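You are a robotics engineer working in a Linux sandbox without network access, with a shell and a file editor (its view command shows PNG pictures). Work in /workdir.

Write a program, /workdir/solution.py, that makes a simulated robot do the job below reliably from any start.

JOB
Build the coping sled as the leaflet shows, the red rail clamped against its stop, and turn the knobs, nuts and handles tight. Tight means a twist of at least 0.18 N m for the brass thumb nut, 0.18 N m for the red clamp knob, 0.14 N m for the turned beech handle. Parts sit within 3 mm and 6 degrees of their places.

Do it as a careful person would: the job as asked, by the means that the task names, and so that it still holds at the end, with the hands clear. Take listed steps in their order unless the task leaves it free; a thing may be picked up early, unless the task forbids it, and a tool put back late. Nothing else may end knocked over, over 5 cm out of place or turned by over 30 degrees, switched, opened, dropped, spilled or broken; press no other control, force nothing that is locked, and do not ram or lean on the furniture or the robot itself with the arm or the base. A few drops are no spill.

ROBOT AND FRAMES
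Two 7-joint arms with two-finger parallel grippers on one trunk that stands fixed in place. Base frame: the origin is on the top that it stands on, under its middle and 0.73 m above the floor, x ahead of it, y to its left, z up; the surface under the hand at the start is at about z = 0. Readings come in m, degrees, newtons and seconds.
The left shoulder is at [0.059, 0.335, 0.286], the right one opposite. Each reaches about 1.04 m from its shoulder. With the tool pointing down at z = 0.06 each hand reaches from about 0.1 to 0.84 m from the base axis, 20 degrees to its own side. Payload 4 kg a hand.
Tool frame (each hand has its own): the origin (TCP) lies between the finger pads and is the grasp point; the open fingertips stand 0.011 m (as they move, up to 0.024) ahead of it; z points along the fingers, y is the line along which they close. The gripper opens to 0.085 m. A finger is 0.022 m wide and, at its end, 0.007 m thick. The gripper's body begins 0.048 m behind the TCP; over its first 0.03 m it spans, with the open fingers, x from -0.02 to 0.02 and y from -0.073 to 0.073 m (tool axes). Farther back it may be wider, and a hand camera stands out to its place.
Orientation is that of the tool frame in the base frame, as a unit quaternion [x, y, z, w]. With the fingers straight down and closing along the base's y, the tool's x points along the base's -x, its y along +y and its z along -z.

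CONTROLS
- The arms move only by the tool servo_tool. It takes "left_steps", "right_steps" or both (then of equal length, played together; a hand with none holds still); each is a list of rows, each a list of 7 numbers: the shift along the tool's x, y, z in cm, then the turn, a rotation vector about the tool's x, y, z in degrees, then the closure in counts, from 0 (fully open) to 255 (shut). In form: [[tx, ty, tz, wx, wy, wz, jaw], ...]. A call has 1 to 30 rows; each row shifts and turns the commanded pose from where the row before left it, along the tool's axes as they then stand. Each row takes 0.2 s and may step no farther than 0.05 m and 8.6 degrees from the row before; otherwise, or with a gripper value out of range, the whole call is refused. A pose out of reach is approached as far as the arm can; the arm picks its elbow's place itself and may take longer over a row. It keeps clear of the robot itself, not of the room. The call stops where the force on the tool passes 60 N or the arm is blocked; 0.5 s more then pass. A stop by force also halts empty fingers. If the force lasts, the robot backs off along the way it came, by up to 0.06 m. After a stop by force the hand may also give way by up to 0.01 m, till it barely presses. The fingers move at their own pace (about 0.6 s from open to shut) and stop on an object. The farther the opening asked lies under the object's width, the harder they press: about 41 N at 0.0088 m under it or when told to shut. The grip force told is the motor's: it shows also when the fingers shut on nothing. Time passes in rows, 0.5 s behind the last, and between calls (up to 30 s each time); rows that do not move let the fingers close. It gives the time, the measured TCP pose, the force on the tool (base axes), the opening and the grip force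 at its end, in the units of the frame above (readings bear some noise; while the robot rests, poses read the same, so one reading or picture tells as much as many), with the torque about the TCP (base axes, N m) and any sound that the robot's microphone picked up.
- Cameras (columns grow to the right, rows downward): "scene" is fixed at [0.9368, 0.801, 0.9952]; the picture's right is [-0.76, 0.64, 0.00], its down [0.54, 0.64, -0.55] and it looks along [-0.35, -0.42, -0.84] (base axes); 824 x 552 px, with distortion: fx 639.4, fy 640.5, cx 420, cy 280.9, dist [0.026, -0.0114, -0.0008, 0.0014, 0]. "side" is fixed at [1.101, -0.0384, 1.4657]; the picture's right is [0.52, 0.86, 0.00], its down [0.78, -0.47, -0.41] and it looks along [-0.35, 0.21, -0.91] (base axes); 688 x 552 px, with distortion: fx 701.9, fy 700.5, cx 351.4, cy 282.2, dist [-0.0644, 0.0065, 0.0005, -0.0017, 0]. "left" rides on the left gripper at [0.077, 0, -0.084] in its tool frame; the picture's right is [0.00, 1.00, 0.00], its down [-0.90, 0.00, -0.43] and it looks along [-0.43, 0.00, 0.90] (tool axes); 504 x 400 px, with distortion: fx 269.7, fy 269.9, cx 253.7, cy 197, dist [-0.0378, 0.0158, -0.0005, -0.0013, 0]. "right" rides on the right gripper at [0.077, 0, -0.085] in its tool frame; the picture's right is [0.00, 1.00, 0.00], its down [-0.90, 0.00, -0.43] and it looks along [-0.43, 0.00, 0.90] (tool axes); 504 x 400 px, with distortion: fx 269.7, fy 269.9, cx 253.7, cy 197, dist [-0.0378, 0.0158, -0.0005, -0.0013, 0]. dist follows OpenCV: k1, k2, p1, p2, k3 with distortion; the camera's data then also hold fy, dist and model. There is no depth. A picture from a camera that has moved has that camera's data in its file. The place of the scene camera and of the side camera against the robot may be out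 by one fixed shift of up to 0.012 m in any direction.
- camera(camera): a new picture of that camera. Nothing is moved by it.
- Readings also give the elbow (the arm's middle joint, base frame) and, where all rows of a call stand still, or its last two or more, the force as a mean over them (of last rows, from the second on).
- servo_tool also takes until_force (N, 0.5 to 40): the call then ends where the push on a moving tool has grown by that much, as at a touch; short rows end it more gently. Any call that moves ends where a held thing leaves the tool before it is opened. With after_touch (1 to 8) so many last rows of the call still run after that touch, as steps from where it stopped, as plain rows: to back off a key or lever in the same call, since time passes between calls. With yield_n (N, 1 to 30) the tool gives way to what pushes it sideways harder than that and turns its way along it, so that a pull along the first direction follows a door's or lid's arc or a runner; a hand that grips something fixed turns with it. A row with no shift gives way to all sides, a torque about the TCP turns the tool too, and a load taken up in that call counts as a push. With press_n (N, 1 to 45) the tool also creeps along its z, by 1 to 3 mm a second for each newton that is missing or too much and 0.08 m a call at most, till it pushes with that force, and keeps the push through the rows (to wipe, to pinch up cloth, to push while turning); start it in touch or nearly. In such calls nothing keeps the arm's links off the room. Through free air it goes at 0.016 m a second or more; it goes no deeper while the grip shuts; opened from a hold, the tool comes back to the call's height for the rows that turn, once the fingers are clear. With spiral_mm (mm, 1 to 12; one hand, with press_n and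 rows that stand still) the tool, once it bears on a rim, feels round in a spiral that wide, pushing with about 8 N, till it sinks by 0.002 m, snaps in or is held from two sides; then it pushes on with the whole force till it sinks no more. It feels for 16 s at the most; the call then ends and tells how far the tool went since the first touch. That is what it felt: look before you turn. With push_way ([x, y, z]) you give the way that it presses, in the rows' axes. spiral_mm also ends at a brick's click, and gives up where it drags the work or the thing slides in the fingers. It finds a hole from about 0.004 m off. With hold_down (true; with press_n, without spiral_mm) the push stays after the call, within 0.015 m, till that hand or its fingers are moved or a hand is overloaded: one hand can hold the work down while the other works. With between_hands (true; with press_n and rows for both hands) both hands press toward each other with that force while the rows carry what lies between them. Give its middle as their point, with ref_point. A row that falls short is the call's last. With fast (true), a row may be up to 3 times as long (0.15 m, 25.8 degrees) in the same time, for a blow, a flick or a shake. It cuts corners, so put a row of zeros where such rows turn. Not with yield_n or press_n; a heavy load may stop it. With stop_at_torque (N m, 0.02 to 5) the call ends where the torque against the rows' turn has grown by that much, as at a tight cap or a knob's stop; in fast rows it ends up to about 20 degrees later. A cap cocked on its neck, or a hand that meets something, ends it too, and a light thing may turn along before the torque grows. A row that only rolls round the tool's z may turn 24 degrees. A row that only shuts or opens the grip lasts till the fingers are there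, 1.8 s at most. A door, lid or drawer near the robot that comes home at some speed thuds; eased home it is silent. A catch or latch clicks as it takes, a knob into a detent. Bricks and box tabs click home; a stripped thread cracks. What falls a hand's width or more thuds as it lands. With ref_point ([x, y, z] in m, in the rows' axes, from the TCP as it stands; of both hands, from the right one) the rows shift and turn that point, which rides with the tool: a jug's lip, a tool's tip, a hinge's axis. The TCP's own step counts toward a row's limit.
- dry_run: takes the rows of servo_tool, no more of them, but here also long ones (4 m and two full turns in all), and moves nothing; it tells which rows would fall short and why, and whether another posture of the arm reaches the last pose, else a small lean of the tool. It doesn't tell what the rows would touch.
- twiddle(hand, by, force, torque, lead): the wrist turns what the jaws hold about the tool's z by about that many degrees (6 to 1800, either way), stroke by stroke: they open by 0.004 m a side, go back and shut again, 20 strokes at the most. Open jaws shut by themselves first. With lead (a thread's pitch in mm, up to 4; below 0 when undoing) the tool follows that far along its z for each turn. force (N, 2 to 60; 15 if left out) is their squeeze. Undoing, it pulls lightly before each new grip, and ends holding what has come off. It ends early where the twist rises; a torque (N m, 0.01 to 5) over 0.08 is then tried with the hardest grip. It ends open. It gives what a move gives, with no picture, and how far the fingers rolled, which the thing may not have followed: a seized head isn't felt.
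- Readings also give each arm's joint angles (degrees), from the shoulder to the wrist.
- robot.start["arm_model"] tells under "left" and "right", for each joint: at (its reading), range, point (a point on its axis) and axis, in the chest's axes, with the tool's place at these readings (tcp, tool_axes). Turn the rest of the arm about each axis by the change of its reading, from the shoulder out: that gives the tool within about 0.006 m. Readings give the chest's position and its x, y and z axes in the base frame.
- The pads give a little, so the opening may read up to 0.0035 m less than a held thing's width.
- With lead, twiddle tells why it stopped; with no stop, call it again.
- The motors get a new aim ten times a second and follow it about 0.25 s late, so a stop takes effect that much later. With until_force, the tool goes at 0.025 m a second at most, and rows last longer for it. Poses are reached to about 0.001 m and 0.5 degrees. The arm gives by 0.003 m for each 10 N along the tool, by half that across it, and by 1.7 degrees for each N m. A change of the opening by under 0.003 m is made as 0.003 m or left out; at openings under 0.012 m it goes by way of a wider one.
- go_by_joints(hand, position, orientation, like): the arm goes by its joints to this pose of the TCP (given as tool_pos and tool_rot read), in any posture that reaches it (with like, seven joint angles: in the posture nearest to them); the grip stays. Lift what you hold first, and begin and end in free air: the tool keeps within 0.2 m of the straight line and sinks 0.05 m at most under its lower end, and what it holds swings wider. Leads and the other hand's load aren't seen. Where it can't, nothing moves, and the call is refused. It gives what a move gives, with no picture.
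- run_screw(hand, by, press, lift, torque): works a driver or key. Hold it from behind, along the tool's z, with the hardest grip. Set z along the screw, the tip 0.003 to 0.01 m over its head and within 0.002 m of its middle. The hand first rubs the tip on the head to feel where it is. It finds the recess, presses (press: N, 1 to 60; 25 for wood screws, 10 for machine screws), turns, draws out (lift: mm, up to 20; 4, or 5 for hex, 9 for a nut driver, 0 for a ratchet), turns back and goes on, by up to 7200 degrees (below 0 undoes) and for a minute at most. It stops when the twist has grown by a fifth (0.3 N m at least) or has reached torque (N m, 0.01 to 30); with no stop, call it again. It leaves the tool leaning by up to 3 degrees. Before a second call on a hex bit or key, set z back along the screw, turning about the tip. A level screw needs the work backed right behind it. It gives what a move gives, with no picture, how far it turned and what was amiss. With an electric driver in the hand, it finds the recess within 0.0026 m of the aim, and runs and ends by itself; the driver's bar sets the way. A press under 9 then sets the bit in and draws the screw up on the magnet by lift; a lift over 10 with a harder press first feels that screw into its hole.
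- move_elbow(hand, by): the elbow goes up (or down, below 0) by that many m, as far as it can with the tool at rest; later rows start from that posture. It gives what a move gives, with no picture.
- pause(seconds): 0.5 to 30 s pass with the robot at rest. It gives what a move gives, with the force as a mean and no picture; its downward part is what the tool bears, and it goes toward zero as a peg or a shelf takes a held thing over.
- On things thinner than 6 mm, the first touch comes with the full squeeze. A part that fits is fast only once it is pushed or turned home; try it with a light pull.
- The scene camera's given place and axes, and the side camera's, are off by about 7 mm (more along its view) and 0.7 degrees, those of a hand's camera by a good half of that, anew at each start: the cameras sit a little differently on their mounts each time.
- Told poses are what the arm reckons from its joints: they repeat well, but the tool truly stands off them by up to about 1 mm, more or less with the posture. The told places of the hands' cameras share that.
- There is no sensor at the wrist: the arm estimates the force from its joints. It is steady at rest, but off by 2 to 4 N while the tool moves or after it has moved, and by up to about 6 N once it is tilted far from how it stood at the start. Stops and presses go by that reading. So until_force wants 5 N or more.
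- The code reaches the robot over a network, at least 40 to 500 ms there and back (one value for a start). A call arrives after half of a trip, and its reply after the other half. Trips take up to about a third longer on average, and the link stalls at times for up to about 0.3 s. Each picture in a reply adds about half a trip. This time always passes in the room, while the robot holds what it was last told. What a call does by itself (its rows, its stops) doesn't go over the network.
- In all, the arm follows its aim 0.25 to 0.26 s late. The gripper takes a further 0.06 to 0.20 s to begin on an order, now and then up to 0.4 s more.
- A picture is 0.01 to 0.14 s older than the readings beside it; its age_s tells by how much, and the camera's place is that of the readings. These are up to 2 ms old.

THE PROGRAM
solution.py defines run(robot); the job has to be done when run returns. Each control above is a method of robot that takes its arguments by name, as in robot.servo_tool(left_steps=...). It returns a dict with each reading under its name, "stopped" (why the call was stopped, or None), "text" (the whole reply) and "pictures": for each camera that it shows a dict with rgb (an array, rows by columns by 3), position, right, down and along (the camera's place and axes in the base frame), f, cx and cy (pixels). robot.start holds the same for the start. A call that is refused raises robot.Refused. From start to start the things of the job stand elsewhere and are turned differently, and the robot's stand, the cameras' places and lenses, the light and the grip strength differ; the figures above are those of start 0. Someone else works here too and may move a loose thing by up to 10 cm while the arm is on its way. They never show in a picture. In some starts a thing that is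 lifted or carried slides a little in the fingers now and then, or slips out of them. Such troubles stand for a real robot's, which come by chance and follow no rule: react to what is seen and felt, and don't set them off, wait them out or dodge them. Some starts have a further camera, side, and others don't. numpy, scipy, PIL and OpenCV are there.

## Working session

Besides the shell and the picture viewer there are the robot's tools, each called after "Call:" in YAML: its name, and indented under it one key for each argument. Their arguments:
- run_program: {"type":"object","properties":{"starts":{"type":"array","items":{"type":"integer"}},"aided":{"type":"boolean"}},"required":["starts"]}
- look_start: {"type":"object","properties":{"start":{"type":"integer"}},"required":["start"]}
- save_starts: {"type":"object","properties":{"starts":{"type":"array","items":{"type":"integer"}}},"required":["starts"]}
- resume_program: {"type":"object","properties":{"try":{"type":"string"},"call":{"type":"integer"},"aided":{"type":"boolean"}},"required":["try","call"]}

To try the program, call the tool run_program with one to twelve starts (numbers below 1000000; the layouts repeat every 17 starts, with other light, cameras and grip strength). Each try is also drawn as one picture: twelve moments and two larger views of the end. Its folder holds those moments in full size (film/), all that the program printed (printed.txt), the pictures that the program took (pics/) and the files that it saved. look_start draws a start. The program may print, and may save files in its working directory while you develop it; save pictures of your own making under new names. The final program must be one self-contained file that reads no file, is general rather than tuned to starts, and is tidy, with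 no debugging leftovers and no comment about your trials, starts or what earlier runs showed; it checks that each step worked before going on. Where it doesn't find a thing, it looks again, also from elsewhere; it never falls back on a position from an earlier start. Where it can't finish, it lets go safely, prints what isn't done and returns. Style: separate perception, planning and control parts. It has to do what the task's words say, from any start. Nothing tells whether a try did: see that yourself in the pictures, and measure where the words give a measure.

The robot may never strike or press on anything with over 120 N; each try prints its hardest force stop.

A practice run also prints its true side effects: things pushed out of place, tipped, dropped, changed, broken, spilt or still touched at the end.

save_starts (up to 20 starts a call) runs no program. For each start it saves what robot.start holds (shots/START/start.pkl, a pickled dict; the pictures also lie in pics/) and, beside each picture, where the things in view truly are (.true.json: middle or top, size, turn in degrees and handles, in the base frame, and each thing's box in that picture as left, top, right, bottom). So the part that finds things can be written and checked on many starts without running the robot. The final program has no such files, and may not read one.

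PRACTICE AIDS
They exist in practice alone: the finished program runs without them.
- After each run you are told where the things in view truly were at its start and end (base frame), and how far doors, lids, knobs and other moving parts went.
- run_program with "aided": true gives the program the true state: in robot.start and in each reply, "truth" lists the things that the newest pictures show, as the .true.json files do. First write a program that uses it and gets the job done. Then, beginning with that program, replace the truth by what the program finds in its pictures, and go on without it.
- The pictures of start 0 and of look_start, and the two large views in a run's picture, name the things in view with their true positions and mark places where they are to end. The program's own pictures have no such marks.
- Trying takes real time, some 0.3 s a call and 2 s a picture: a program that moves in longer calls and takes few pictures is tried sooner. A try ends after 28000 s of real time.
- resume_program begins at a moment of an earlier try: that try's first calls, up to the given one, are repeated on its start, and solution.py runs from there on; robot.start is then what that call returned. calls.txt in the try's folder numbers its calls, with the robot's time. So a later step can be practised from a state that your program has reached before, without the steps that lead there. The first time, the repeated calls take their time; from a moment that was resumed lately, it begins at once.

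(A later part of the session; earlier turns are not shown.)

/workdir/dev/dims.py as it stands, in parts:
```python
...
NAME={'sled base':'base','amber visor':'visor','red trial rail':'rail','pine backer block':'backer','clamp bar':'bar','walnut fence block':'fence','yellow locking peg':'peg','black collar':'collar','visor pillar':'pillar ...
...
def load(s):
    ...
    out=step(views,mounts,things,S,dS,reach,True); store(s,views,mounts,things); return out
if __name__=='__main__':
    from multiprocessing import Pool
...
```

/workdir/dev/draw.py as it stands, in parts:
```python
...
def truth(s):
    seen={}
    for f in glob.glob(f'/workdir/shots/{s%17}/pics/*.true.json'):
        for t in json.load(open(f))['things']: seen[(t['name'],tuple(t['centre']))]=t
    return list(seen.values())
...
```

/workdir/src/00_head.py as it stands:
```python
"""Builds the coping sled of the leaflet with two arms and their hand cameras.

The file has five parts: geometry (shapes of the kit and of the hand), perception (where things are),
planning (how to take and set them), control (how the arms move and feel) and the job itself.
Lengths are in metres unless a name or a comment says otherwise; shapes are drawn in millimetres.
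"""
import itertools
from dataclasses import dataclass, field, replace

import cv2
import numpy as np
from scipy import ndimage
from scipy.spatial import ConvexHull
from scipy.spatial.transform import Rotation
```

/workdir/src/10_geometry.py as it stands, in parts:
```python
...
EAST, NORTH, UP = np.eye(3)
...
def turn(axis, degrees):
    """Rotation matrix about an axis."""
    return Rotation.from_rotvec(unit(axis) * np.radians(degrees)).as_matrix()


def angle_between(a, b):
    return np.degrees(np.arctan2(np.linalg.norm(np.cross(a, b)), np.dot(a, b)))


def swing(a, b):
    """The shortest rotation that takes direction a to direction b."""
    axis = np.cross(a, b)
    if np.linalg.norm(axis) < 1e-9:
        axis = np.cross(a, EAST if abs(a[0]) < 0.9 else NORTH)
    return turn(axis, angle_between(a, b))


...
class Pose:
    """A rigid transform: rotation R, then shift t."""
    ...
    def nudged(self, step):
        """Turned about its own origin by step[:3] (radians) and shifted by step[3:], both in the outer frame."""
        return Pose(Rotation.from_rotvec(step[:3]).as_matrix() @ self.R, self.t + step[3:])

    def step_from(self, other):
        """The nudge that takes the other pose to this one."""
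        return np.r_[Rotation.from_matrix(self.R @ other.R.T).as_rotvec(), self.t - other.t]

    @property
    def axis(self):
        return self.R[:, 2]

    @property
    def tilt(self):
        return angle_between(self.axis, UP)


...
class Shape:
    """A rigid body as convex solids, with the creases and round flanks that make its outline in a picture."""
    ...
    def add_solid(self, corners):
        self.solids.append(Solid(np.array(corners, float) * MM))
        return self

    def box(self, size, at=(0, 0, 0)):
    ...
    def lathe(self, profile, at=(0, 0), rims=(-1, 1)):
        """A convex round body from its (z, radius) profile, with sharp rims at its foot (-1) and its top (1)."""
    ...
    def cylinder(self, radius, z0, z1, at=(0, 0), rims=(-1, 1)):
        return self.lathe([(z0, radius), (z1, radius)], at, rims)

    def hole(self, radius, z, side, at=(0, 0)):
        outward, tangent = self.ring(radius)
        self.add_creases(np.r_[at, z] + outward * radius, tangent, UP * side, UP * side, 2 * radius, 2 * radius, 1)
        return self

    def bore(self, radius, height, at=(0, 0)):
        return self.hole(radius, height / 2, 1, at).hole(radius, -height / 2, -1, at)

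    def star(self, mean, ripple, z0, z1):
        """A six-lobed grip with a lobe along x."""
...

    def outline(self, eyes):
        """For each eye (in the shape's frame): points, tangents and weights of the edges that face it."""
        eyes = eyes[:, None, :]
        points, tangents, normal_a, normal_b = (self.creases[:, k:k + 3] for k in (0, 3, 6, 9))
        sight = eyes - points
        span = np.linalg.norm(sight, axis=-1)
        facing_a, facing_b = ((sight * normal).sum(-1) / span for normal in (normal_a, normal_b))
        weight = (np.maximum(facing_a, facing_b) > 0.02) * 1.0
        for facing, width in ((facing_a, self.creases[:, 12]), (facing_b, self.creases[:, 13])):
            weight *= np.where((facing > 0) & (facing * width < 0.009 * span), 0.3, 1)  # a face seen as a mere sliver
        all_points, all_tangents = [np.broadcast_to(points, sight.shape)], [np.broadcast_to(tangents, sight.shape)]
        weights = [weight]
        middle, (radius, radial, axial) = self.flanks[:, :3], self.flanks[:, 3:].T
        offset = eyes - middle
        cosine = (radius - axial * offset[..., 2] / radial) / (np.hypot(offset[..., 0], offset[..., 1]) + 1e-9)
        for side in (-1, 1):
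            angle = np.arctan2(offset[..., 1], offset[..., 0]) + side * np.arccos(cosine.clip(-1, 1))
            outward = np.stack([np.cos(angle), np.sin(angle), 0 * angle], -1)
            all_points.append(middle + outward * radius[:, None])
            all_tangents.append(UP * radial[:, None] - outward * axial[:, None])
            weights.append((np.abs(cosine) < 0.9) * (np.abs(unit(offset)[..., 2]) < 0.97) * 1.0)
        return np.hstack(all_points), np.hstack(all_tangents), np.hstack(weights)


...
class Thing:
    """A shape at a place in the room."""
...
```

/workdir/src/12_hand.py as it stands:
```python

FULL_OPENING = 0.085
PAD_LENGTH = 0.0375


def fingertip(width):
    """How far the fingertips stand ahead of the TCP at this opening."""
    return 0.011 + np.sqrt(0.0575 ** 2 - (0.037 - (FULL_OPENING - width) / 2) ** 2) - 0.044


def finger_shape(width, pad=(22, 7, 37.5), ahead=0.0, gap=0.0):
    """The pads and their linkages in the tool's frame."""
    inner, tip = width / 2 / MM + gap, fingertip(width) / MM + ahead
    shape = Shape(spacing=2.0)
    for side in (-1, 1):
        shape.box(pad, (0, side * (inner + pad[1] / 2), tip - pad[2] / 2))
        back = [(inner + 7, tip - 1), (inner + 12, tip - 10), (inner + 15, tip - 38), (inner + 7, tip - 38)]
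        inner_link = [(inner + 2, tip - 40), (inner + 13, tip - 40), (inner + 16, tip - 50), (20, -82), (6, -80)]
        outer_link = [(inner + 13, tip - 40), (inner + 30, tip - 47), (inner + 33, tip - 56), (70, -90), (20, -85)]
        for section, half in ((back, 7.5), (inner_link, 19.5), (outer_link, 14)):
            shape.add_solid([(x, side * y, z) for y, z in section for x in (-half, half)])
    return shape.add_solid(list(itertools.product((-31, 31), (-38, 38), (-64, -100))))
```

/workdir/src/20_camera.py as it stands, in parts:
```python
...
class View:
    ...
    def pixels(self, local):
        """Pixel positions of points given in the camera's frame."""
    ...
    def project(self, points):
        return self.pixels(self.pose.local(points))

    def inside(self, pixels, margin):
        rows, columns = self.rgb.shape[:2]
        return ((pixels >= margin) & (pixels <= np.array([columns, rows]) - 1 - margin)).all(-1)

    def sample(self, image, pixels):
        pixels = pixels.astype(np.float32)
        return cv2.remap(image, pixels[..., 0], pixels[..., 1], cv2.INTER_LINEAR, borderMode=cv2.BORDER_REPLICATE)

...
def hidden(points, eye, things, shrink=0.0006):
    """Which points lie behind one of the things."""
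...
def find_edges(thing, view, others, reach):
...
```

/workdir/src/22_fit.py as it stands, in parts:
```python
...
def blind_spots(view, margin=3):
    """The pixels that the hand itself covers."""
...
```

```bash
cd /workdir; cat > src/14_kit.py <<'E'

BASE_TOP, MAT_TOP = 12.0, 8.5  # mm
CLAMP_STUDS = [(side * 38.5, -20) for side in (-1, 1)]
DOWELS = [(side * 38.5, -62) for side in (-1, 1)]
VISOR_STUDS = [(side * 115, 66) for side in (-1, 1)]
HANDLE_STUDS = [(side * 115, -48) for side in (-1, 1)]
PEG_HOLES = [(38.5, 22), (38.5, 64)]
MAT_PINS = [(117, -96), (57, -96), (117, -36), (57, -36), (-3, -36), (-63, -36), (117, 24), (57, 24),
            (112, 92), (32, 92), (-115, 24), (-115, 92)]


def base_shape():
    shape = Shape().box((289.6, 179.6, BASE_TOP), (0, 0, BASE_TOP / 2)).box((31.8, 9.8, 10), (0, -82, 17))
    for places, radius, top in ((CLAMP_STUDS, 3.5, 56), (DOWELS, 3.5, 21.5), (VISOR_STUDS, 2.8, 74),
                                (HANDLE_STUDS, 3.3, 24)):
        for at in places:
            shape.lathe([(BASE_TOP, radius), (top - 1, radius), (top, radius - 0.6)], at, rims=(1,))
    for at in PEG_HOLES:
        shape.hole(4.0, BASE_TOP, 1, at)
    return shape


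def pin_mat_shape():
    shape = Shape().box((309.6, 249.6, MAT_TOP), (0, 0, MAT_TOP / 2))
    for at in MAT_PINS:
        shape.cylinder(2.3, MAT_TOP, 22, at, rims=(1,))
    return shape


def block_mat_shape():
    shape = Shape().box((309.6, 249.6, MAT_TOP), (0, 0, MAT_TOP / 2))
    for y in (50, 100):
        shape.box((22, 22, 32), (-110, y, MAT_TOP + 16)).hole(4.1, MAT_TOP + 32, 1, (-110, y))
    for x in (-60, 60):
        shape.add_solid(list(itertools.product((x - 4, x + 4), (-122, -68), (MAT_TOP, 18.5))))
    return shape


def block_shape(size, hole_radius=0.0, hole_y=0.0):
    shape = Shape(spacing=4.0).box(size)
    for side in (-1, 1) if hole_radius else ():
        shape.bore(hole_radius, size[2], (0, side * hole_y))
    return shape


def ring_shape(radius, height, hole_radius):
    return Shape().cylinder(radius, -height / 2, height / 2).bore(hole_radius, height)


def handle_shape():
    shape = Shape().lathe([(-12, 9.5), (8, 15), (25, 14.5), (32, 11), (35, 6)], rims=(1,))
    return shape.lathe([(-35, 13), (-12, 9.5)], rims=(-1,)).hole(4, -35, -1)


@dataclass
class Kind:
    """A sort of thing. A shape's first solid has its colour; blocks are long along y, round things stand along z."""
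    shape: Shape
    colour: str
    count: int = 1
    form: str = "round"  # or "block", or "board" for what always lies flat on the bench
    either_way_up: bool = False

    @property
    def height(self):
        return np.ptp(self.shape.corners[:, 2])


KINDS = {
    "base": Kind(base_shape(), "blue", form="board"),
    "pin mat": Kind(pin_mat_shape(), "mat", form="board"),
    "block mat": Kind(block_mat_shape(), "mat", form="board"),
    "visor": Kind(block_shape((47.7, 280, 7.7), 3.4, 115), "amber", 1, "block", True),
    "rail": Kind(block_shape((36.1, 166, 21)), "orange", 1, "block", True),
    "fence": Kind(block_shape((39.9, 76, 11.6), 4.0, 21), "walnut", 2, "block", True),
    "backer": Kind(block_shape((36.1, 76, 21.6), 4.0, 21), "pine", 1, "block", True),
    "knob": Kind(Shape().star(19, 3, 0, 13).cylinder(10, -13, 0, rims=(-1,)).hole(4, -13, -1), "red", 2),
    "handle": Kind(handle_shape(), "beech", 2),
    "nut": Kind(Shape().cylinder(13.1, -3, 8).cylinder(7, -8, -3, rims=(-1,)).bore(2.7, 16), "brass", 2),
    "peg": Kind(Shape().cylinder(7.8, 8.5, 21.5).cylinder(3.6, -21.5, 8.5, rims=(-1,)), "yellow", 2),
    "washer": Kind(ring_shape(10, 4.8, 3.8), "white", 2, either_way_up=True),
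    "collar": Kind(ring_shape(10, 9.8, 4.5), "black", 2, either_way_up=True),
    "bar": Kind(block_shape((26, 115.2, 11.5), 4.1, 38.5), "metal", 1, "block", True),
    "pillar": Kind(ring_shape(9, 40, 3.4), "metal", 2, either_way_up=True),
}

E
cat > src/24_search.py <<'E'

# Each colour as the middle and the spread of log(R/G), log(G/B) and log brightness, with the mats' grey as zero.
COLOURS = {
    "bench": ((0.20, 0.21, 0.0), (0.035, 0.03, 0.25)),
    "mat": ((0.0, 0.0, 0.0), (0.03, 0.025, 0.14)),
    "blue": ((-0.15, -0.17, 0.0), (0.06, 0.05, 0.4)),
    "amber": ((0.33, 0.54, 0.0), (0.04, 0.06, 0.3)),
    "orange": ((0.72, 0.38, -0.1), (0.1, 0.06, 0.4)),
    "walnut": ((0.38, 0.30, -0.25), (0.04, 0.04, 0.35)),
    "pine": ((0.13, 0.30, 0.45), (0.06, 0.06, 0.3)),
    "red": ((0.95, 0.12, -0.1), (0.2, 0.08, 0.4)),
    "beech": ((0.28, 0.40, 0.2), (0.05, 0.06, 0.3)),
    "brass": ((0.27, 0.95, -0.2), (0.09, 0.2, 0.6)),
    "yellow": ((0.22, 1.0, 0.3), (0.11, 0.35, 0.4)),
    "white": ((0.02, 0.05, 0.6), (0.04, 0.04, 0.17)),
    "black": ((0.06, 0.05, -0.8), (0.05, 0.05, 0.3)),
    "metal": ((0.04, 0.04, 0.15), (0.05, 0.05, 0.5)),
}
EDGE_DIRECTIONS = 8


def tints(view):
    logs = np.log(view.smooth + 8)
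    return np.dstack([logs[..., 0] - logs[..., 1], logs[..., 1] - logs[..., 2], logs.mean(-1)])


def colour_cast(views):
    """A camera's colour cast, from the bare bench and the mats, which fill most of its pictures."""
    seen = np.vstack([tints(view)[~view.blind][::7, :2] for view in views])
    cast = np.zeros(2)
    for radius in (0.14, 0.09, 0.05, 0.04):
        misses = np.vstack([seen - COLOURS[name][0][:2] - cast for name in ("bench", "mat")])
        cast += np.median(misses[np.linalg.norm(misses, axis=1) < radius], axis=0)
    return cast


def colour_maps(view, mats):
    """For each colour: how sure it is at each pixel that this colour and not the ground shows there."""
    values = tints(view)
    values[..., :2] -= view.mount.cast
    light = np.where(view.blind, np.median(values[..., 2][~view.blind]), values[..., 2])
    small = cv2.medianBlur((light[::4, ::4] * 45).astype(np.uint8), 25)
    values[..., 2] -= cv2.resize(small, light.shape[::-1]) / 45
    density = {}
    for name, (middle, spread) in COLOURS.items():
        miss = (((values - np.float32(middle)) / np.float32(spread)) ** 2).sum(-1)
        density[name] = (1 + miss / 6) ** -4.5 / np.prod(spread)
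    if mats:
        on_mat = np.zeros(light.shape, np.uint8)
        for mat in mats:
            corners = mat.pose(mat.shape.solids[0].corners)
            border = np.vstack([np.linspace(a, b, 12) for a, b in itertools.combinations(corners, 2)])
            border = border[view.pose.local(border)[:, 2] > 0.03]
            if len(border) > 2:
                cv2.fillConvexPoly(on_mat, cv2.convexHull(view.project(border).round().astype(np.int32)), 1)
        density["mat"] *= np.where(on_mat, 1, 0.02)
    ground = 2 * (density["bench"] + density["mat"]) + density["blue"] + 3
    maps = {name: value / (value + ground) for name, value in density.items()}
    maps.update({name: 2 * density[name] / (ground + density["blue"]) for name in ("bench", "mat", "blue")})
    return {name: (value * 255).astype(np.uint8) for name, value in maps.items()}


def edge_distances(view):
    """For each of several directions: how far (in quarter pixels) each pixel lies from an edge of that direction."""
    logs = cv2.GaussianBlur(np.sqrt(view.smooth + 4), (0, 0), 0.7)
    across, down = cv2.Sobel(logs, -1, 1, 0), cv2.Sobel(logs, -1, 0, 1)
    channel = (across ** 2 + down ** 2).argmax(-1)[..., None]
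    across, down = (np.take_along_axis(g, channel, -1)[..., 0] * 200 for g in (across, down))
    noise = np.median(np.hypot(across, down))
    low = max(2.2 * noise, 110)
    edges = cv2.Canny(across.astype(np.int16), down.astype(np.int16), low, 1.8 * low, L2gradient=True) > 0
    direction = (np.arctan2(down, across) / np.pi + 0.5) * EDGE_DIRECTIONS
    maps = []
    for k in range(EDGE_DIRECTIONS):
        alike = np.abs((direction - k + EDGE_DIRECTIONS / 2) % EDGE_DIRECTIONS - EDGE_DIRECTIONS / 2) < 0.95
        maps.append(cv2.distanceTransform((~(edges & alike)).astype(np.uint8), cv2.DIST_L2, 3))
    return (np.array(maps) * 4).clip(0, 255).astype(np.uint8)


def lookup(view, pixels):
    """Row and column of each pixel, and whether the view really shows the room there."""
    rows = (pixels[..., 1] + 0.5).clip(0, view.rgb.shape[0] - 1).astype(np.int32)
    columns = (pixels[..., 0] + 0.5).clip(0, view.rgb.shape[1] - 1).astype(np.int32)
    return rows, columns, view.inside(pixels, 1) & ~view.blind[rows, columns]


def core_points(shape, count=40):
    """Points spread through the coloured solid of a shape."""
    solid = shape.solids[0]
    points = np.random.default_rng(0).uniform(solid.corners.min(0), solid.corners.max(0), (count * 6, 3))
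    return points[solid.distance(points) < -0.001][:count]


def best_views(views, thing, count):
    """The views that show a thing largest and most fully."""
    points = thing.pose(core_points(thing.shape))
    merit = [lookup(view, view.project(points))[2].mean() ** 2 / np.linalg.norm(view.pose.t - thing.pose.t)
             for view in views]
    return [views[k] for k in np.argsort(merit)[::-1][:count] if merit[k] > 0.25 * max(merit) > 0]


def rough_scores(kind, rotations, shifts, views, blur, rng):
    """How well each of many poses agrees with edges and colour in the views."""
    core = core_points(kind.shape).astype(np.float32)
    edge_sum, edge_count, colour_sum, colour_count = np.zeros((4, len(shifts)))
    for view in views:
        camera = view.pose
        turned = (camera.R.T @ rotations).transpose(0, 2, 1).astype(np.float32)
        origin = camera.local(shifts)[:, None].astype(np.float32)
        points, tangents, weight = kind.shape.sample(100, rng).outline(-(turned @ origin[:, 0, :, None])[..., 0])
        points, tangents = points @ turned + origin, tangents @ turned
        run = tangents[..., :2] * points[..., 2:] - points[..., :2] * tangents[..., 2:]
        direction = np.rint(np.arctan2(run[..., 1], run[..., 0]) * (EDGE_DIRECTIONS / np.pi)).astype(np.int32)
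        rows, columns, shown = lookup(view, view.pixels(points))
        distance = view.distances[direction % EDGE_DIRECTIONS, rows, columns] / np.float32(4 * blur)
        edge_sum += (weight * shown / (1 + distance ** 2)).sum(1)
        edge_count += (weight * (0.3 + 0.7 * shown)).sum(1)
        rows, columns, shown = lookup(view, view.pixels(core @ turned + origin))
        colour_sum += (view.colours[kind.colour][rows, columns] * shown).sum(1) / 255
        colour_count += shown.sum(1)
    colour_weight = 0.3 if kind.colour == "metal" else 0.25 * blur
    return edge_sum / (edge_count + 5) + colour_weight * colour_sum / (colour_count + 5)


def judge(thing, views, others):
    """Sets the thing's score (the share of its outline that shows, less for a wrong colour); gives the evidence."""
    matched = expected = 0.0
    colours = []
    core = thing.pose(core_points(thing.shape))
    for view in views:
        edges = find_edges(thing, view, others, 2)
        matched += (edges.expected * edges.clearness * np.exp(-edges.offsets ** 2 / 1.3)).sum()
        expected += edges.expected.sum()
        rows, columns, shown = lookup(view, view.project(core))
        shown &= ~hidden(core, view.pose.t, others)
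        colours += list(view.colours[KINDS[thing.name].colour][rows, columns][shown] / 255)
    colour = np.sum(colours) / (len(colours) + 3)
    enough = 0.15 if KINDS[thing.name].colour == "metal" else 0.5
    thing.score = matched / (expected + 5) * (0.4 + 0.6 * min(colour / enough, 1))
    return (thing.score - 0.3) * expected


def ground_height(points, boards):
    """The height of the bench, a mat or the base under each point."""
    height = np.zeros(points.shape[:-1])
    for board in boards:
        low, high = board.shape.solids[0].corners.min(0), board.shape.solids[0].corners.max(0)
        local = board.pose.local(points)[..., :2]
        height = np.where(((local > low[:2]) & (local < high[:2])).all(-1), high[2], height)
    return height


def resting_poses(kind, spot, spread, boards, count, rng):
    """Random poses in which a thing might rest near a spot."""
    if kind.form == "round":
        tilt = rng.choice([0, 180, 90, 82, -1], count, p=[0.25, 0.1, 0.3, 0.05, 0.3])
        tilt = np.where(tilt < 0, np.degrees(np.arccos(rng.uniform(-1, 1, count))), tilt)
        spin = rng.uniform(0, 360, count)
    elif kind.form == "block":
        tilt = rng.choice([0, 90, -1], count, p=[0.6, 0.1, 0.3])
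        spin = np.where(tilt == 90, 0, rng.uniform(0, 360, count))
        tilt = np.where(tilt < 0, rng.uniform(0, 25, count), tilt)
    else:
        tilt = spin = np.zeros(count)
    rotations = Rotation.from_euler("ZYZ", np.c_[rng.uniform(0, 360, count), tilt, spin], degrees=True).as_matrix()
    shifts = np.c_[spot[:2] + rng.normal(0, spread, (count, 2)), np.zeros(count)]
    if kind.form != "board":
        shifts -= (rotations @ kind.shape.solids[0].centre) * (1, 1, 0)
        corners = kind.shape.corners @ rotations.transpose(0, 2, 1) + shifts[:, None]
        under = np.where(tilt % 90 == 0, ground_height(shifts, boards), rng.uniform(0, 0.006, count))
        shifts[:, 2] = under - corners[..., 2].min(1)
        shifts[:, 2] += (rng.random(count) < 0.3) * rng.uniform(0, 0.012, count)
    return rotations, shifts


def on_bench(pose):
    """The prior of a board: level, with its underside at z = 0."""
    rows = np.eye(6)[[0, 1, 5]] * np.array([[1e4], [1e4], [1e5]])
    return rows, rows @ np.r_[Rotation.from_matrix(swing(pose.axis, UP)).as_rotvec(), 0, 0, -pose.t[2]]


def find_near(name, spot, views, others, rng, effort=1.0):
    """The best fitting pose of a kind of thing near a spot, by evolving a crowd of poses and then fitting the best."""
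    kind = KINDS[name]
    size = kind.shape.radius
    boards = [other for other in others if KINDS[other.name].form == "board"]
    views = best_views(views, Thing(name, kind.shape, Pose(t=spot)), 5)
    if len(views) < 2:
        return None
    rotations, shifts = resting_poses(kind, spot, 0.002 + 0.12 * size, boards, int(900 * effort), rng)
    free = np.array([0, 0, 1, 1, 1, 0]) if kind.form == "board" else np.array([0.6, 0.6, 1, 1, 1, 0.7])
    families, children = 12, int(14 * effort)
    blurs = (8, 8, 5, 4, 3, 2, 2, 1.5) if size > 0.07 else (4, 3, 3, 2, 2, 1.5, 1.5)
    for k, blur in enumerate(blurs):
        scores = rough_scores(kind, rotations, shifts, views, blur, rng)
        if k == 0:
            best = np.argsort(-scores)[:families]
        else:
            best = scores.reshape(families, -1).argmax(1) + np.arange(families) * children
        parents = [Pose(rotations[j], shifts[j]) for j in best[np.argsort(-scores[best])]]
        steps = rng.normal(size=(families, children, 6)) * free * blur * 0.0005 * np.repeat([1 / size, 1], 3)
        steps[:, 0] = 0
        steps = steps.reshape(-1, 6)
        rotations = Rotation.from_rotvec(steps[:, :3]).as_matrix() @ np.repeat([p.R for p in parents], children, 0)
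        shifts = steps[:, 3:] + np.repeat([p.t for p in parents], children, 0)
    starts = []
    for pose in parents:
        if len(starts) < 3 and not any(same_pose(kind, pose, other, 0.004, 20) for other in starts):
            starts.append(pose)
    if kind.form == "board":
        starts = [Pose(starts[0].R @ turn(UP, yaw), starts[0].t) for yaw in (0, 90, 180, 270)] + starts[1:]
    near = neighbours(starts[0].t, size, others)
    found = [fit(Thing(name, kind.shape, pose), views, near, on_bench if kind.form == "board" else None,
                 (8, 5, 3, 2, 1.5) if size > 0.07 else (3, 2, 2, 1.5)) for pose in starts]
    best = max(found, key=lambda thing: judge(thing, views, near))
    if kind.form == "round" and not kind.either_way_up:
        flipped = fit(best.at(flip(best)), views, near, None, (3, 2, 2, 1.5))
        best = max((best, flipped), key=lambda thing: judge(thing, views, near))
    return best


def flip(thing):
    """The pose with the coloured solid in the same place but the other way up."""
    centre = thing.shape.solids[0].centre * (thing.name != "handle")
    return thing.pose @ Pose(turn(EAST, 180), 2 * centre)


def same_pose(kind, a, b, shift, degrees):
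    axis = 2 if kind.form == "round" else 1
    apart = angle_between(a.R[:, axis], b.R[:, axis])
    if kind.either_way_up:
        apart = min(apart, 180 - apart)
    return np.linalg.norm(a.t - b.t) < shift and apart < degrees


def neighbours(spot, size, things):
    return [thing for thing in things if np.linalg.norm(thing.pose.t - spot) < thing.shape.radius + size + 0.06]


def likely_spots(name, views, known, area, count):
    """Places in the area where the views agree on the thing's colour and no known thing explains it."""
    kind = KINDS[name]
    step = 0.006 if kind.form == "board" else 0.003
    grid = np.stack(np.meshgrid(np.arange(*area[0], step), np.arange(*area[1], step), [0.0], indexing="ij"), -1)[:, :, 0]
    ground = ground_height(grid, [thing for thing in known if KINDS[thing.name].form == "board"])
    extent = np.ptp(kind.shape.solids[0].corners, axis=0)
    heights = {0.008} if kind.form == "board" else {min(extent) / 2, kind.height / 2 + kind.shape.solids[0].centre[2]}
    if name in ("washer", "visor", "pillar"):
        heights.add(kind.height * 0.9 + 0.008 * (name != "pillar"))
    merit = np.zeros(grid.shape[:2])
    for height in heights:
        points = grid + (ground + height)[..., None] * UP
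        total, seen = np.zeros((2,) + merit.shape)
        for view in views:
            rows, columns, shown = lookup(view, view.project(points))
            weight = shown / ((points - view.pose.t) ** 2).sum(-1) * 0.08
            total += weight * view.colours[kind.colour][rows, columns] / 255
            seen += weight
        share = total / (seen + 0.7)
        for thing in known:
            if KINDS[thing.name].form != "board" or kind.form == "board":
                close = np.linalg.norm(points - thing.pose.t, axis=-1) < thing.shape.radius + 0.02
                flat = points[close] * (1, 1, 0) + UP * thing.pose(thing.shape.solids[0].centre)[2]
                share[close] *= thing.distance(flat) > 0.003
        merit = np.maximum(merit, cv2.GaussianBlur(share, (0, 0), 0.28 * np.sqrt(extent[0] * extent[1]) / step))
    peaks = np.argwhere((merit == ndimage.maximum_filter(merit, 7)) & (merit > 0.03))
    peaks = sorted(map(tuple, peaks), key=lambda cell: -merit[cell])[:count]
    return [grid[cell] + UP * (ground[cell] + 0.012) for cell in peaks]


def overlaps(thing, other):
    """Whether two finds claim the same space."""
    core = thing.pose(core_points(thing.shape))
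    return (other.distance(core) < 0).mean() > 0.2 or (thing.distance(other.pose(core_points(other.shape))) < 0).mean() > 0.2


def find_all(name, wanted, views, known, area, rng, sure=0.55, least=0.4):
    """Up to so many things of one kind in the area, besides those already known."""
    found = []
    for spot in likely_spots(name, views, known, area, wanted + 10):
        if sum(thing.score > sure for thing in found) >= wanted:
            break
        if any(thing.score > sure and thing.distance(spot[None])[0] < 0.004 for thing in found):
            continue
        thing = find_near(name, spot, views, known, rng)
        if thing and thing.score > least and not any(overlaps(thing, other) for other in known):
            if all(thing.score > other.score for other in found if overlaps(thing, other)):
                found = [other for other in found if not overlaps(thing, other)] + [thing]
    return sorted(found, key=lambda thing: -thing.score)[:wanted]

E
python3 - <<'E'
s=open('/workdir/src/10_geometry.py').read()
s=s.replace('''    def outline(self, eyes):''','''    def sample(self, count, rng):
        """A shape with only so many of this one's outline points, for quick trials."""
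        share = min(count / (len(self.creases) + 2 * len(self.flanks)), 1)
        thinned = Shape()
        thinned.creases, thinned.flanks = (rng.permutation(rows)[:round(len(rows) * share)].astype(np.float32)
                                           for rows in (self.creases, self.flanks))
        return thinned

    def outline(self, eyes):''')
s=s.replace('''    @property
    def corners(self):
        return np.vstack([solid.corners for solid in self.solids])

    @property
    def radius(self):
        return np.linalg.norm(self.corners, axis=1).max()
''','''    @functools.cached_property
    def corners(self):
        return np.vstack([solid.corners for solid in self.solids])

    @functools.cached_property
    def radius(self):
        return np.linalg.norm(self.corners, axis=1).max()

    @functools.cached_property
    def core(self):
        """Points spread through the first solid."""
        solid = self.solids[0]
        points = np.random.default_rng(0).uniform(solid.corners.min(0), solid.corners.max(0), (240, 3))
        return points[solid.distance(points) < -0.001][:40]
''')
open('/workdir/src/10_geometry.py','w').write(s)
s=open('/workdir/src/00_head.py').read().replace('import itertools','import functools\nimport itertools'); open('/workdir/src/00_head.py','w').write(s)
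s=open('/workdir/src/24_search.py').read()
a=s.index('def core_points'); b=s.index('def best_views'); s=s[:a]+s[b:]
import re
s=re.sub(r'core_points\((\w+)\.shape\)',r'\1.shape.core',s)
open('/workdir/src/24_search.py','w').write(s)
s=open('/workdir/src/12_hand.py').read()
s=s.replace('pad=(22, 7, 37.5), ahead=0.0, gap=0.0','pad=(21.9, 6.7, 37.4), ahead=0.2, gap=0.1')
open('/workdir/src/12_hand.py','w').write(s)
E
cd dev; cat > t4.py <<'E'
from dims import *
import time
def prep(s):
    views,mounts,old,_=load(s); views=views[2:17]
    for v in views: v.blind=blind_spots(v); v.distances=edge_distances(v)
    for h,m in mounts.items(): m.cast=colour_cast([v for v in views if v.hand==h])
    for v in views: v.colours=colour_maps(v,[])
    return views,mounts,old
def detect(s):
    t0=time.time(); views,mounts,old=prep(s); rng=np.random.default_rng(0); known=[]; tm={'prep':time.time()-t0}
    for n,k in KINDS.items():
        t0=time.time()
        area={'pin mat':((.33,.76),(.3,.75)),'block mat':((.33,.76),(-.36,.1))}.get(n,((.31,.77),(-.36,.78)))
        known+=find_all(n,k.count,views,known,area,rng)
        if n=='block mat':
            for v in views: v.colours=colour_maps(v,known[1:])
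        tm[n]=time.time()-t0
    pickle.dump([(t.name,t.pose.R,t.pose.t,t.score) for t in known],open(f'/workdir/data/det{s}.pkl','wb'))
    msg=''
    T=truth(s)
    for t in T:
        n=NAME[t['name']]; c=np.array(t['centre'])*[1,1,n!='base']
        d=min([(np.linalg.norm(k.pose.t-c),k.pose.tilt) for k in known if k.name==n]+[(9,0)])
        tl=d[1] if not KINDS[n].either_way_up else min(d[1],180-d[1]); tt=t['tilt'] if not KINDS[n].either_way_up else min(t['tilt'],180-t['tilt'])
        if d[0]>0.003 or abs(tl-tt)>5: msg+=f' [{n} off {d[0]*1000:.0f} tilt {tl:.0f}/{tt}]'
    return f"{s} n={len(known)} t={sum(tm.values()):.0f} "+' '.join(f'{k.name[:3]}{k.score:.2f}'.replace('0.','.') for k in known)+msg
if __name__=='__main__':
    from multiprocessing import Pool
    with Pool(2) as P:
        for r in P.imap(detect,eval(sys.argv[1])): print(r)
E
export OMP_NUM_THREADS=1 OPENBLAS_NUM_THREADS=1; time python3 t4.py "[0,6,9,12]"
```

```text
0 n=21 t=23 bas.69 blo.67 vis.82 rai.86 fen.82 fen.81 bac.88 kno.55 kno.54 han.56 han.53 nut.82 nut.79 peg.68 peg.55 was.84 was.81 col.79 col.78 bar.79 pil.59 [pillar off 295 tilt 0/90]
6 n=22 t=24 bas.73 blo.61 vis.69 rai.85 fen.83 fen.77 bac.88 kno.55 kno.52 han.61 han.55 nut.82 nut.64 peg.72 peg.59 was.85 was.50 col.73 col.72 bar.79 pil.63 pil.50 [washer off 60 tilt 1/0]
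9 n=22 t=27 bas.65 blo.64 vis.71 rai.78 fen.79 fen.69 bac.85 kno.50 kno.47 han.59 han.53 nut.76 nut.54 peg.71 peg.66 was.82 was.82 col.62 col.47 bar.76 pil.57 pil.57 [collar off 2 tilt 4/46]
12 n=22 t=23 bas.70 blo.70 vis.76 rai.85 fen.80 fen.80 bac.85 kno.48 kno.47 han.54 han.50 nut.81 nut.77 peg.72 peg.72 was.85 was.84 col.73 col.68 bar.79 pil.61 pil.53
real	0m50.180s
user	1m34.876s
sys	0m0.985s
```

```bash
cd /workdir && ls -la . src dev data | head -120 && wc -l src/*.py dev/*.py
```

```text
.:
total 44
drwxr-xr-x  9 agent agent 4096 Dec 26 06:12 .
drwxr-xr-x 22 root  root  4096 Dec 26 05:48 ..
drwxr-xr-x  2 agent agent 4096 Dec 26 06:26 data
drwxr-xr-x  3 agent agent 4096 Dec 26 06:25 dev
drwxr-xr-x  2 agent agent 4096 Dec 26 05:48 pics
drwxr-xr-x 22 agent agent 4096 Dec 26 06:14 runs
drwxr-xr-x 19 agent agent 4096 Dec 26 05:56 shots
-rw-r--r--  1 agent agent 1548 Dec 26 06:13 solution.py
drwxr-xr-x  2 agent agent 4096 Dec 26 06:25 src
drwxr-xr-x  3 agent agent 4096 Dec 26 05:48 start0

data:
total 185988
drwxr-xr-x 2 agent agent     4096 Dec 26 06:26 .
drwxr-xr-x 9 agent agent     4096 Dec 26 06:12 ..
-rw-r--r-- 1 agent agent 15143726 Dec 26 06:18 close6.pkl
-rw-r--r-- 1 agent agent     4045 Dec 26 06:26 det0.pkl
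-rw-r--r-- 1 agent agent     4230 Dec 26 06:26 det12.pkl
-rw-r--r-- 1 agent agent     4230 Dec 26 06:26 det6.pkl
-rw-r--r-- 1 agent agent     4230 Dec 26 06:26 det9.pkl
-rw-r--r-- 1 agent agent     5743 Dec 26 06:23 state0.pkl
-rw-r--r-- 1 agent agent     5742 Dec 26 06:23 state1.pkl
-rw-r--r-- 1 agent agent     5907 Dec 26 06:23 state10.pkl
-rw-r--r-- 1 agent agent     5908 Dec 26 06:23 state11.pkl
-rw-r--r-- 1 agent agent     5904 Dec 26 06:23 state12.pkl
-rw-r--r-- 1 agent agent     6072 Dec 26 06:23 state13.pkl
-rw-r--r-- 1 agent agent     6073 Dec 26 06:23 state14.pkl
-rw-r--r-- 1 agent agent     5908 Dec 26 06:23 state15.pkl
-rw-r--r-- 1 agent agent     5908 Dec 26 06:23 state16.pkl
-rw-r--r-- 1 agent agent     6238 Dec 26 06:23 state2.pkl
-rw-r--r-- 1 agent agent     5908 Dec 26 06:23 state3.pkl
-rw-r--r-- 1 agent agent     6238 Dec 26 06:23 state4.pkl
-rw-r--r-- 1 agent agent     6073 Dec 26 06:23 state5.pkl
-rw-r--r-- 1 agent agent     9742 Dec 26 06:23 state6.pkl
-rw-r--r-- 1 agent agent     6238 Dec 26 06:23 state7.pkl
-rw-r--r-- 1 agent agent     5907 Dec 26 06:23 state8.pkl
-rw-r--r-- 1 agent agent     5573 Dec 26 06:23 state9.pkl
-rw-r--r-- 1 agent agent 10299690 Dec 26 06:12 survey0.pkl
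-rw-r--r-- 1 agent agent 10299690 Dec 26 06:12 survey1.pkl
-rw-r--r-- 1 agent agent 10299690 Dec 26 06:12 survey10.pkl
-rw-r--r-- 1 agent agent 10299690 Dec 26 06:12 survey11.pkl
-rw-r--r-- 1 agent agent 10299690 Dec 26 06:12 survey12.pkl
-rw-r--r-- 1 agent agent 10299690 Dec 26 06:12 survey13.pkl
-rw-r--r-- 1 agent agent 10299690 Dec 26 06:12 survey14.pkl
-rw-r--r-- 1 agent agent 10299690 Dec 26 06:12 survey15.pkl
-rw-r--r-- 1 agent agent 10299690 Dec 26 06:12 survey16.pkl
-rw-r--r-- 1 agent agent 10299690 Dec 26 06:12 survey2.pkl
-rw-r--r-- 1 agent agent 10299690 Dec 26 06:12 survey3.pkl
-rw-r--r-- 1 agent agent 10299690 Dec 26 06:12 survey4.pkl
-rw-r--r-- 1 agent agent 10299690 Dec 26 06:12 survey5.pkl
-rw-r--r-- 1 agent agent 10299690 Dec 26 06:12 survey6.pkl
-rw-r--r-- 1 agent agent 10299690 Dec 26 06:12 survey7.pkl
-rw-r--r-- 1 agent agent 10299690 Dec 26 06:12 survey8.pkl
-rw-r--r-- 1 agent agent 10299690 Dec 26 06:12 survey9.pkl

dev:
total 64
drwxr-xr-x 3 agent agent 4096 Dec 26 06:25 .
drwxr-xr-x 9 agent agent 4096 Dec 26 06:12 ..
drwxr-xr-x 2 agent agent 4096 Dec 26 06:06 __pycache__
-rw-r--r-- 1 agent agent 3295 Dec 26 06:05 basic.py
-rw-r--r-- 1 agent agent 1559 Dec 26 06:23 dims.json
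-rw-r--r-- 1 agent agent 5807 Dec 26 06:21 dims.py
-rw-r--r-- 1 agent agent 2336 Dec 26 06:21 draw.py
-rw-r--r-- 1 agent agent  111 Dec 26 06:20 lib.py
-rw-r--r-- 1 agent agent  907 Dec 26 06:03 mont.py
-rw-r--r-- 1 agent agent 2499 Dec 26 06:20 pshapes.py
-rw-r--r-- 1 agent agent 1565 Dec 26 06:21 t1.py
-rw-r--r-- 1 agent agent 1106 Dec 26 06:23 t2.py
-rw-r--r-- 1 agent agent 1347 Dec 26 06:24 t3.py
-rw-r--r-- 1 agent agent 1625 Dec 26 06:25 t4.py
-rw-r--r-- 1 agent agent 1663 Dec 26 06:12 viz.py

src:
total 60
drwxr-xr-x 2 agent agent  4096 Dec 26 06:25 .
drwxr-xr-x 9 agent agent  4096 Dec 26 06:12 ..
-rw-r--r-- 1 agent agent   602 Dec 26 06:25 00_head.py
-rw-r--r-- 1 agent agent 11008 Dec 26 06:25 10_geometry.py
-rw-r--r-- 1 agent agent  1160 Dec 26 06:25 12_hand.py
-rw-r--r-- 1 agent agent  3636 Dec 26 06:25 14_kit.py
-rw-r--r-- 1 agent agent  5968 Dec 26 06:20 20_camera.py
-rw-r--r-- 1 agent agent  1641 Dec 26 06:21 22_fit.py
-rw-r--r-- 1 agent agent 15203 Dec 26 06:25 24_search.py
   16 src/00_head.py
  248 src/10_geometry.py
   23 src/12_hand.py
   86 src/14_kit.py
  115 src/20_camera.py
   39 src/22_fit.py
  283 src/24_search.py
   64 dev/basic.py
   97 dev/dims.py
   37 dev/draw.py
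    3 dev/lib.py
   16 dev/mont.py
   42 dev/pshapes.py
   25 dev/t1.py
   20 dev/t2.py
   23 dev/t3.py
   30 dev/t4.py
   32 dev/viz.py
 1199 total
```

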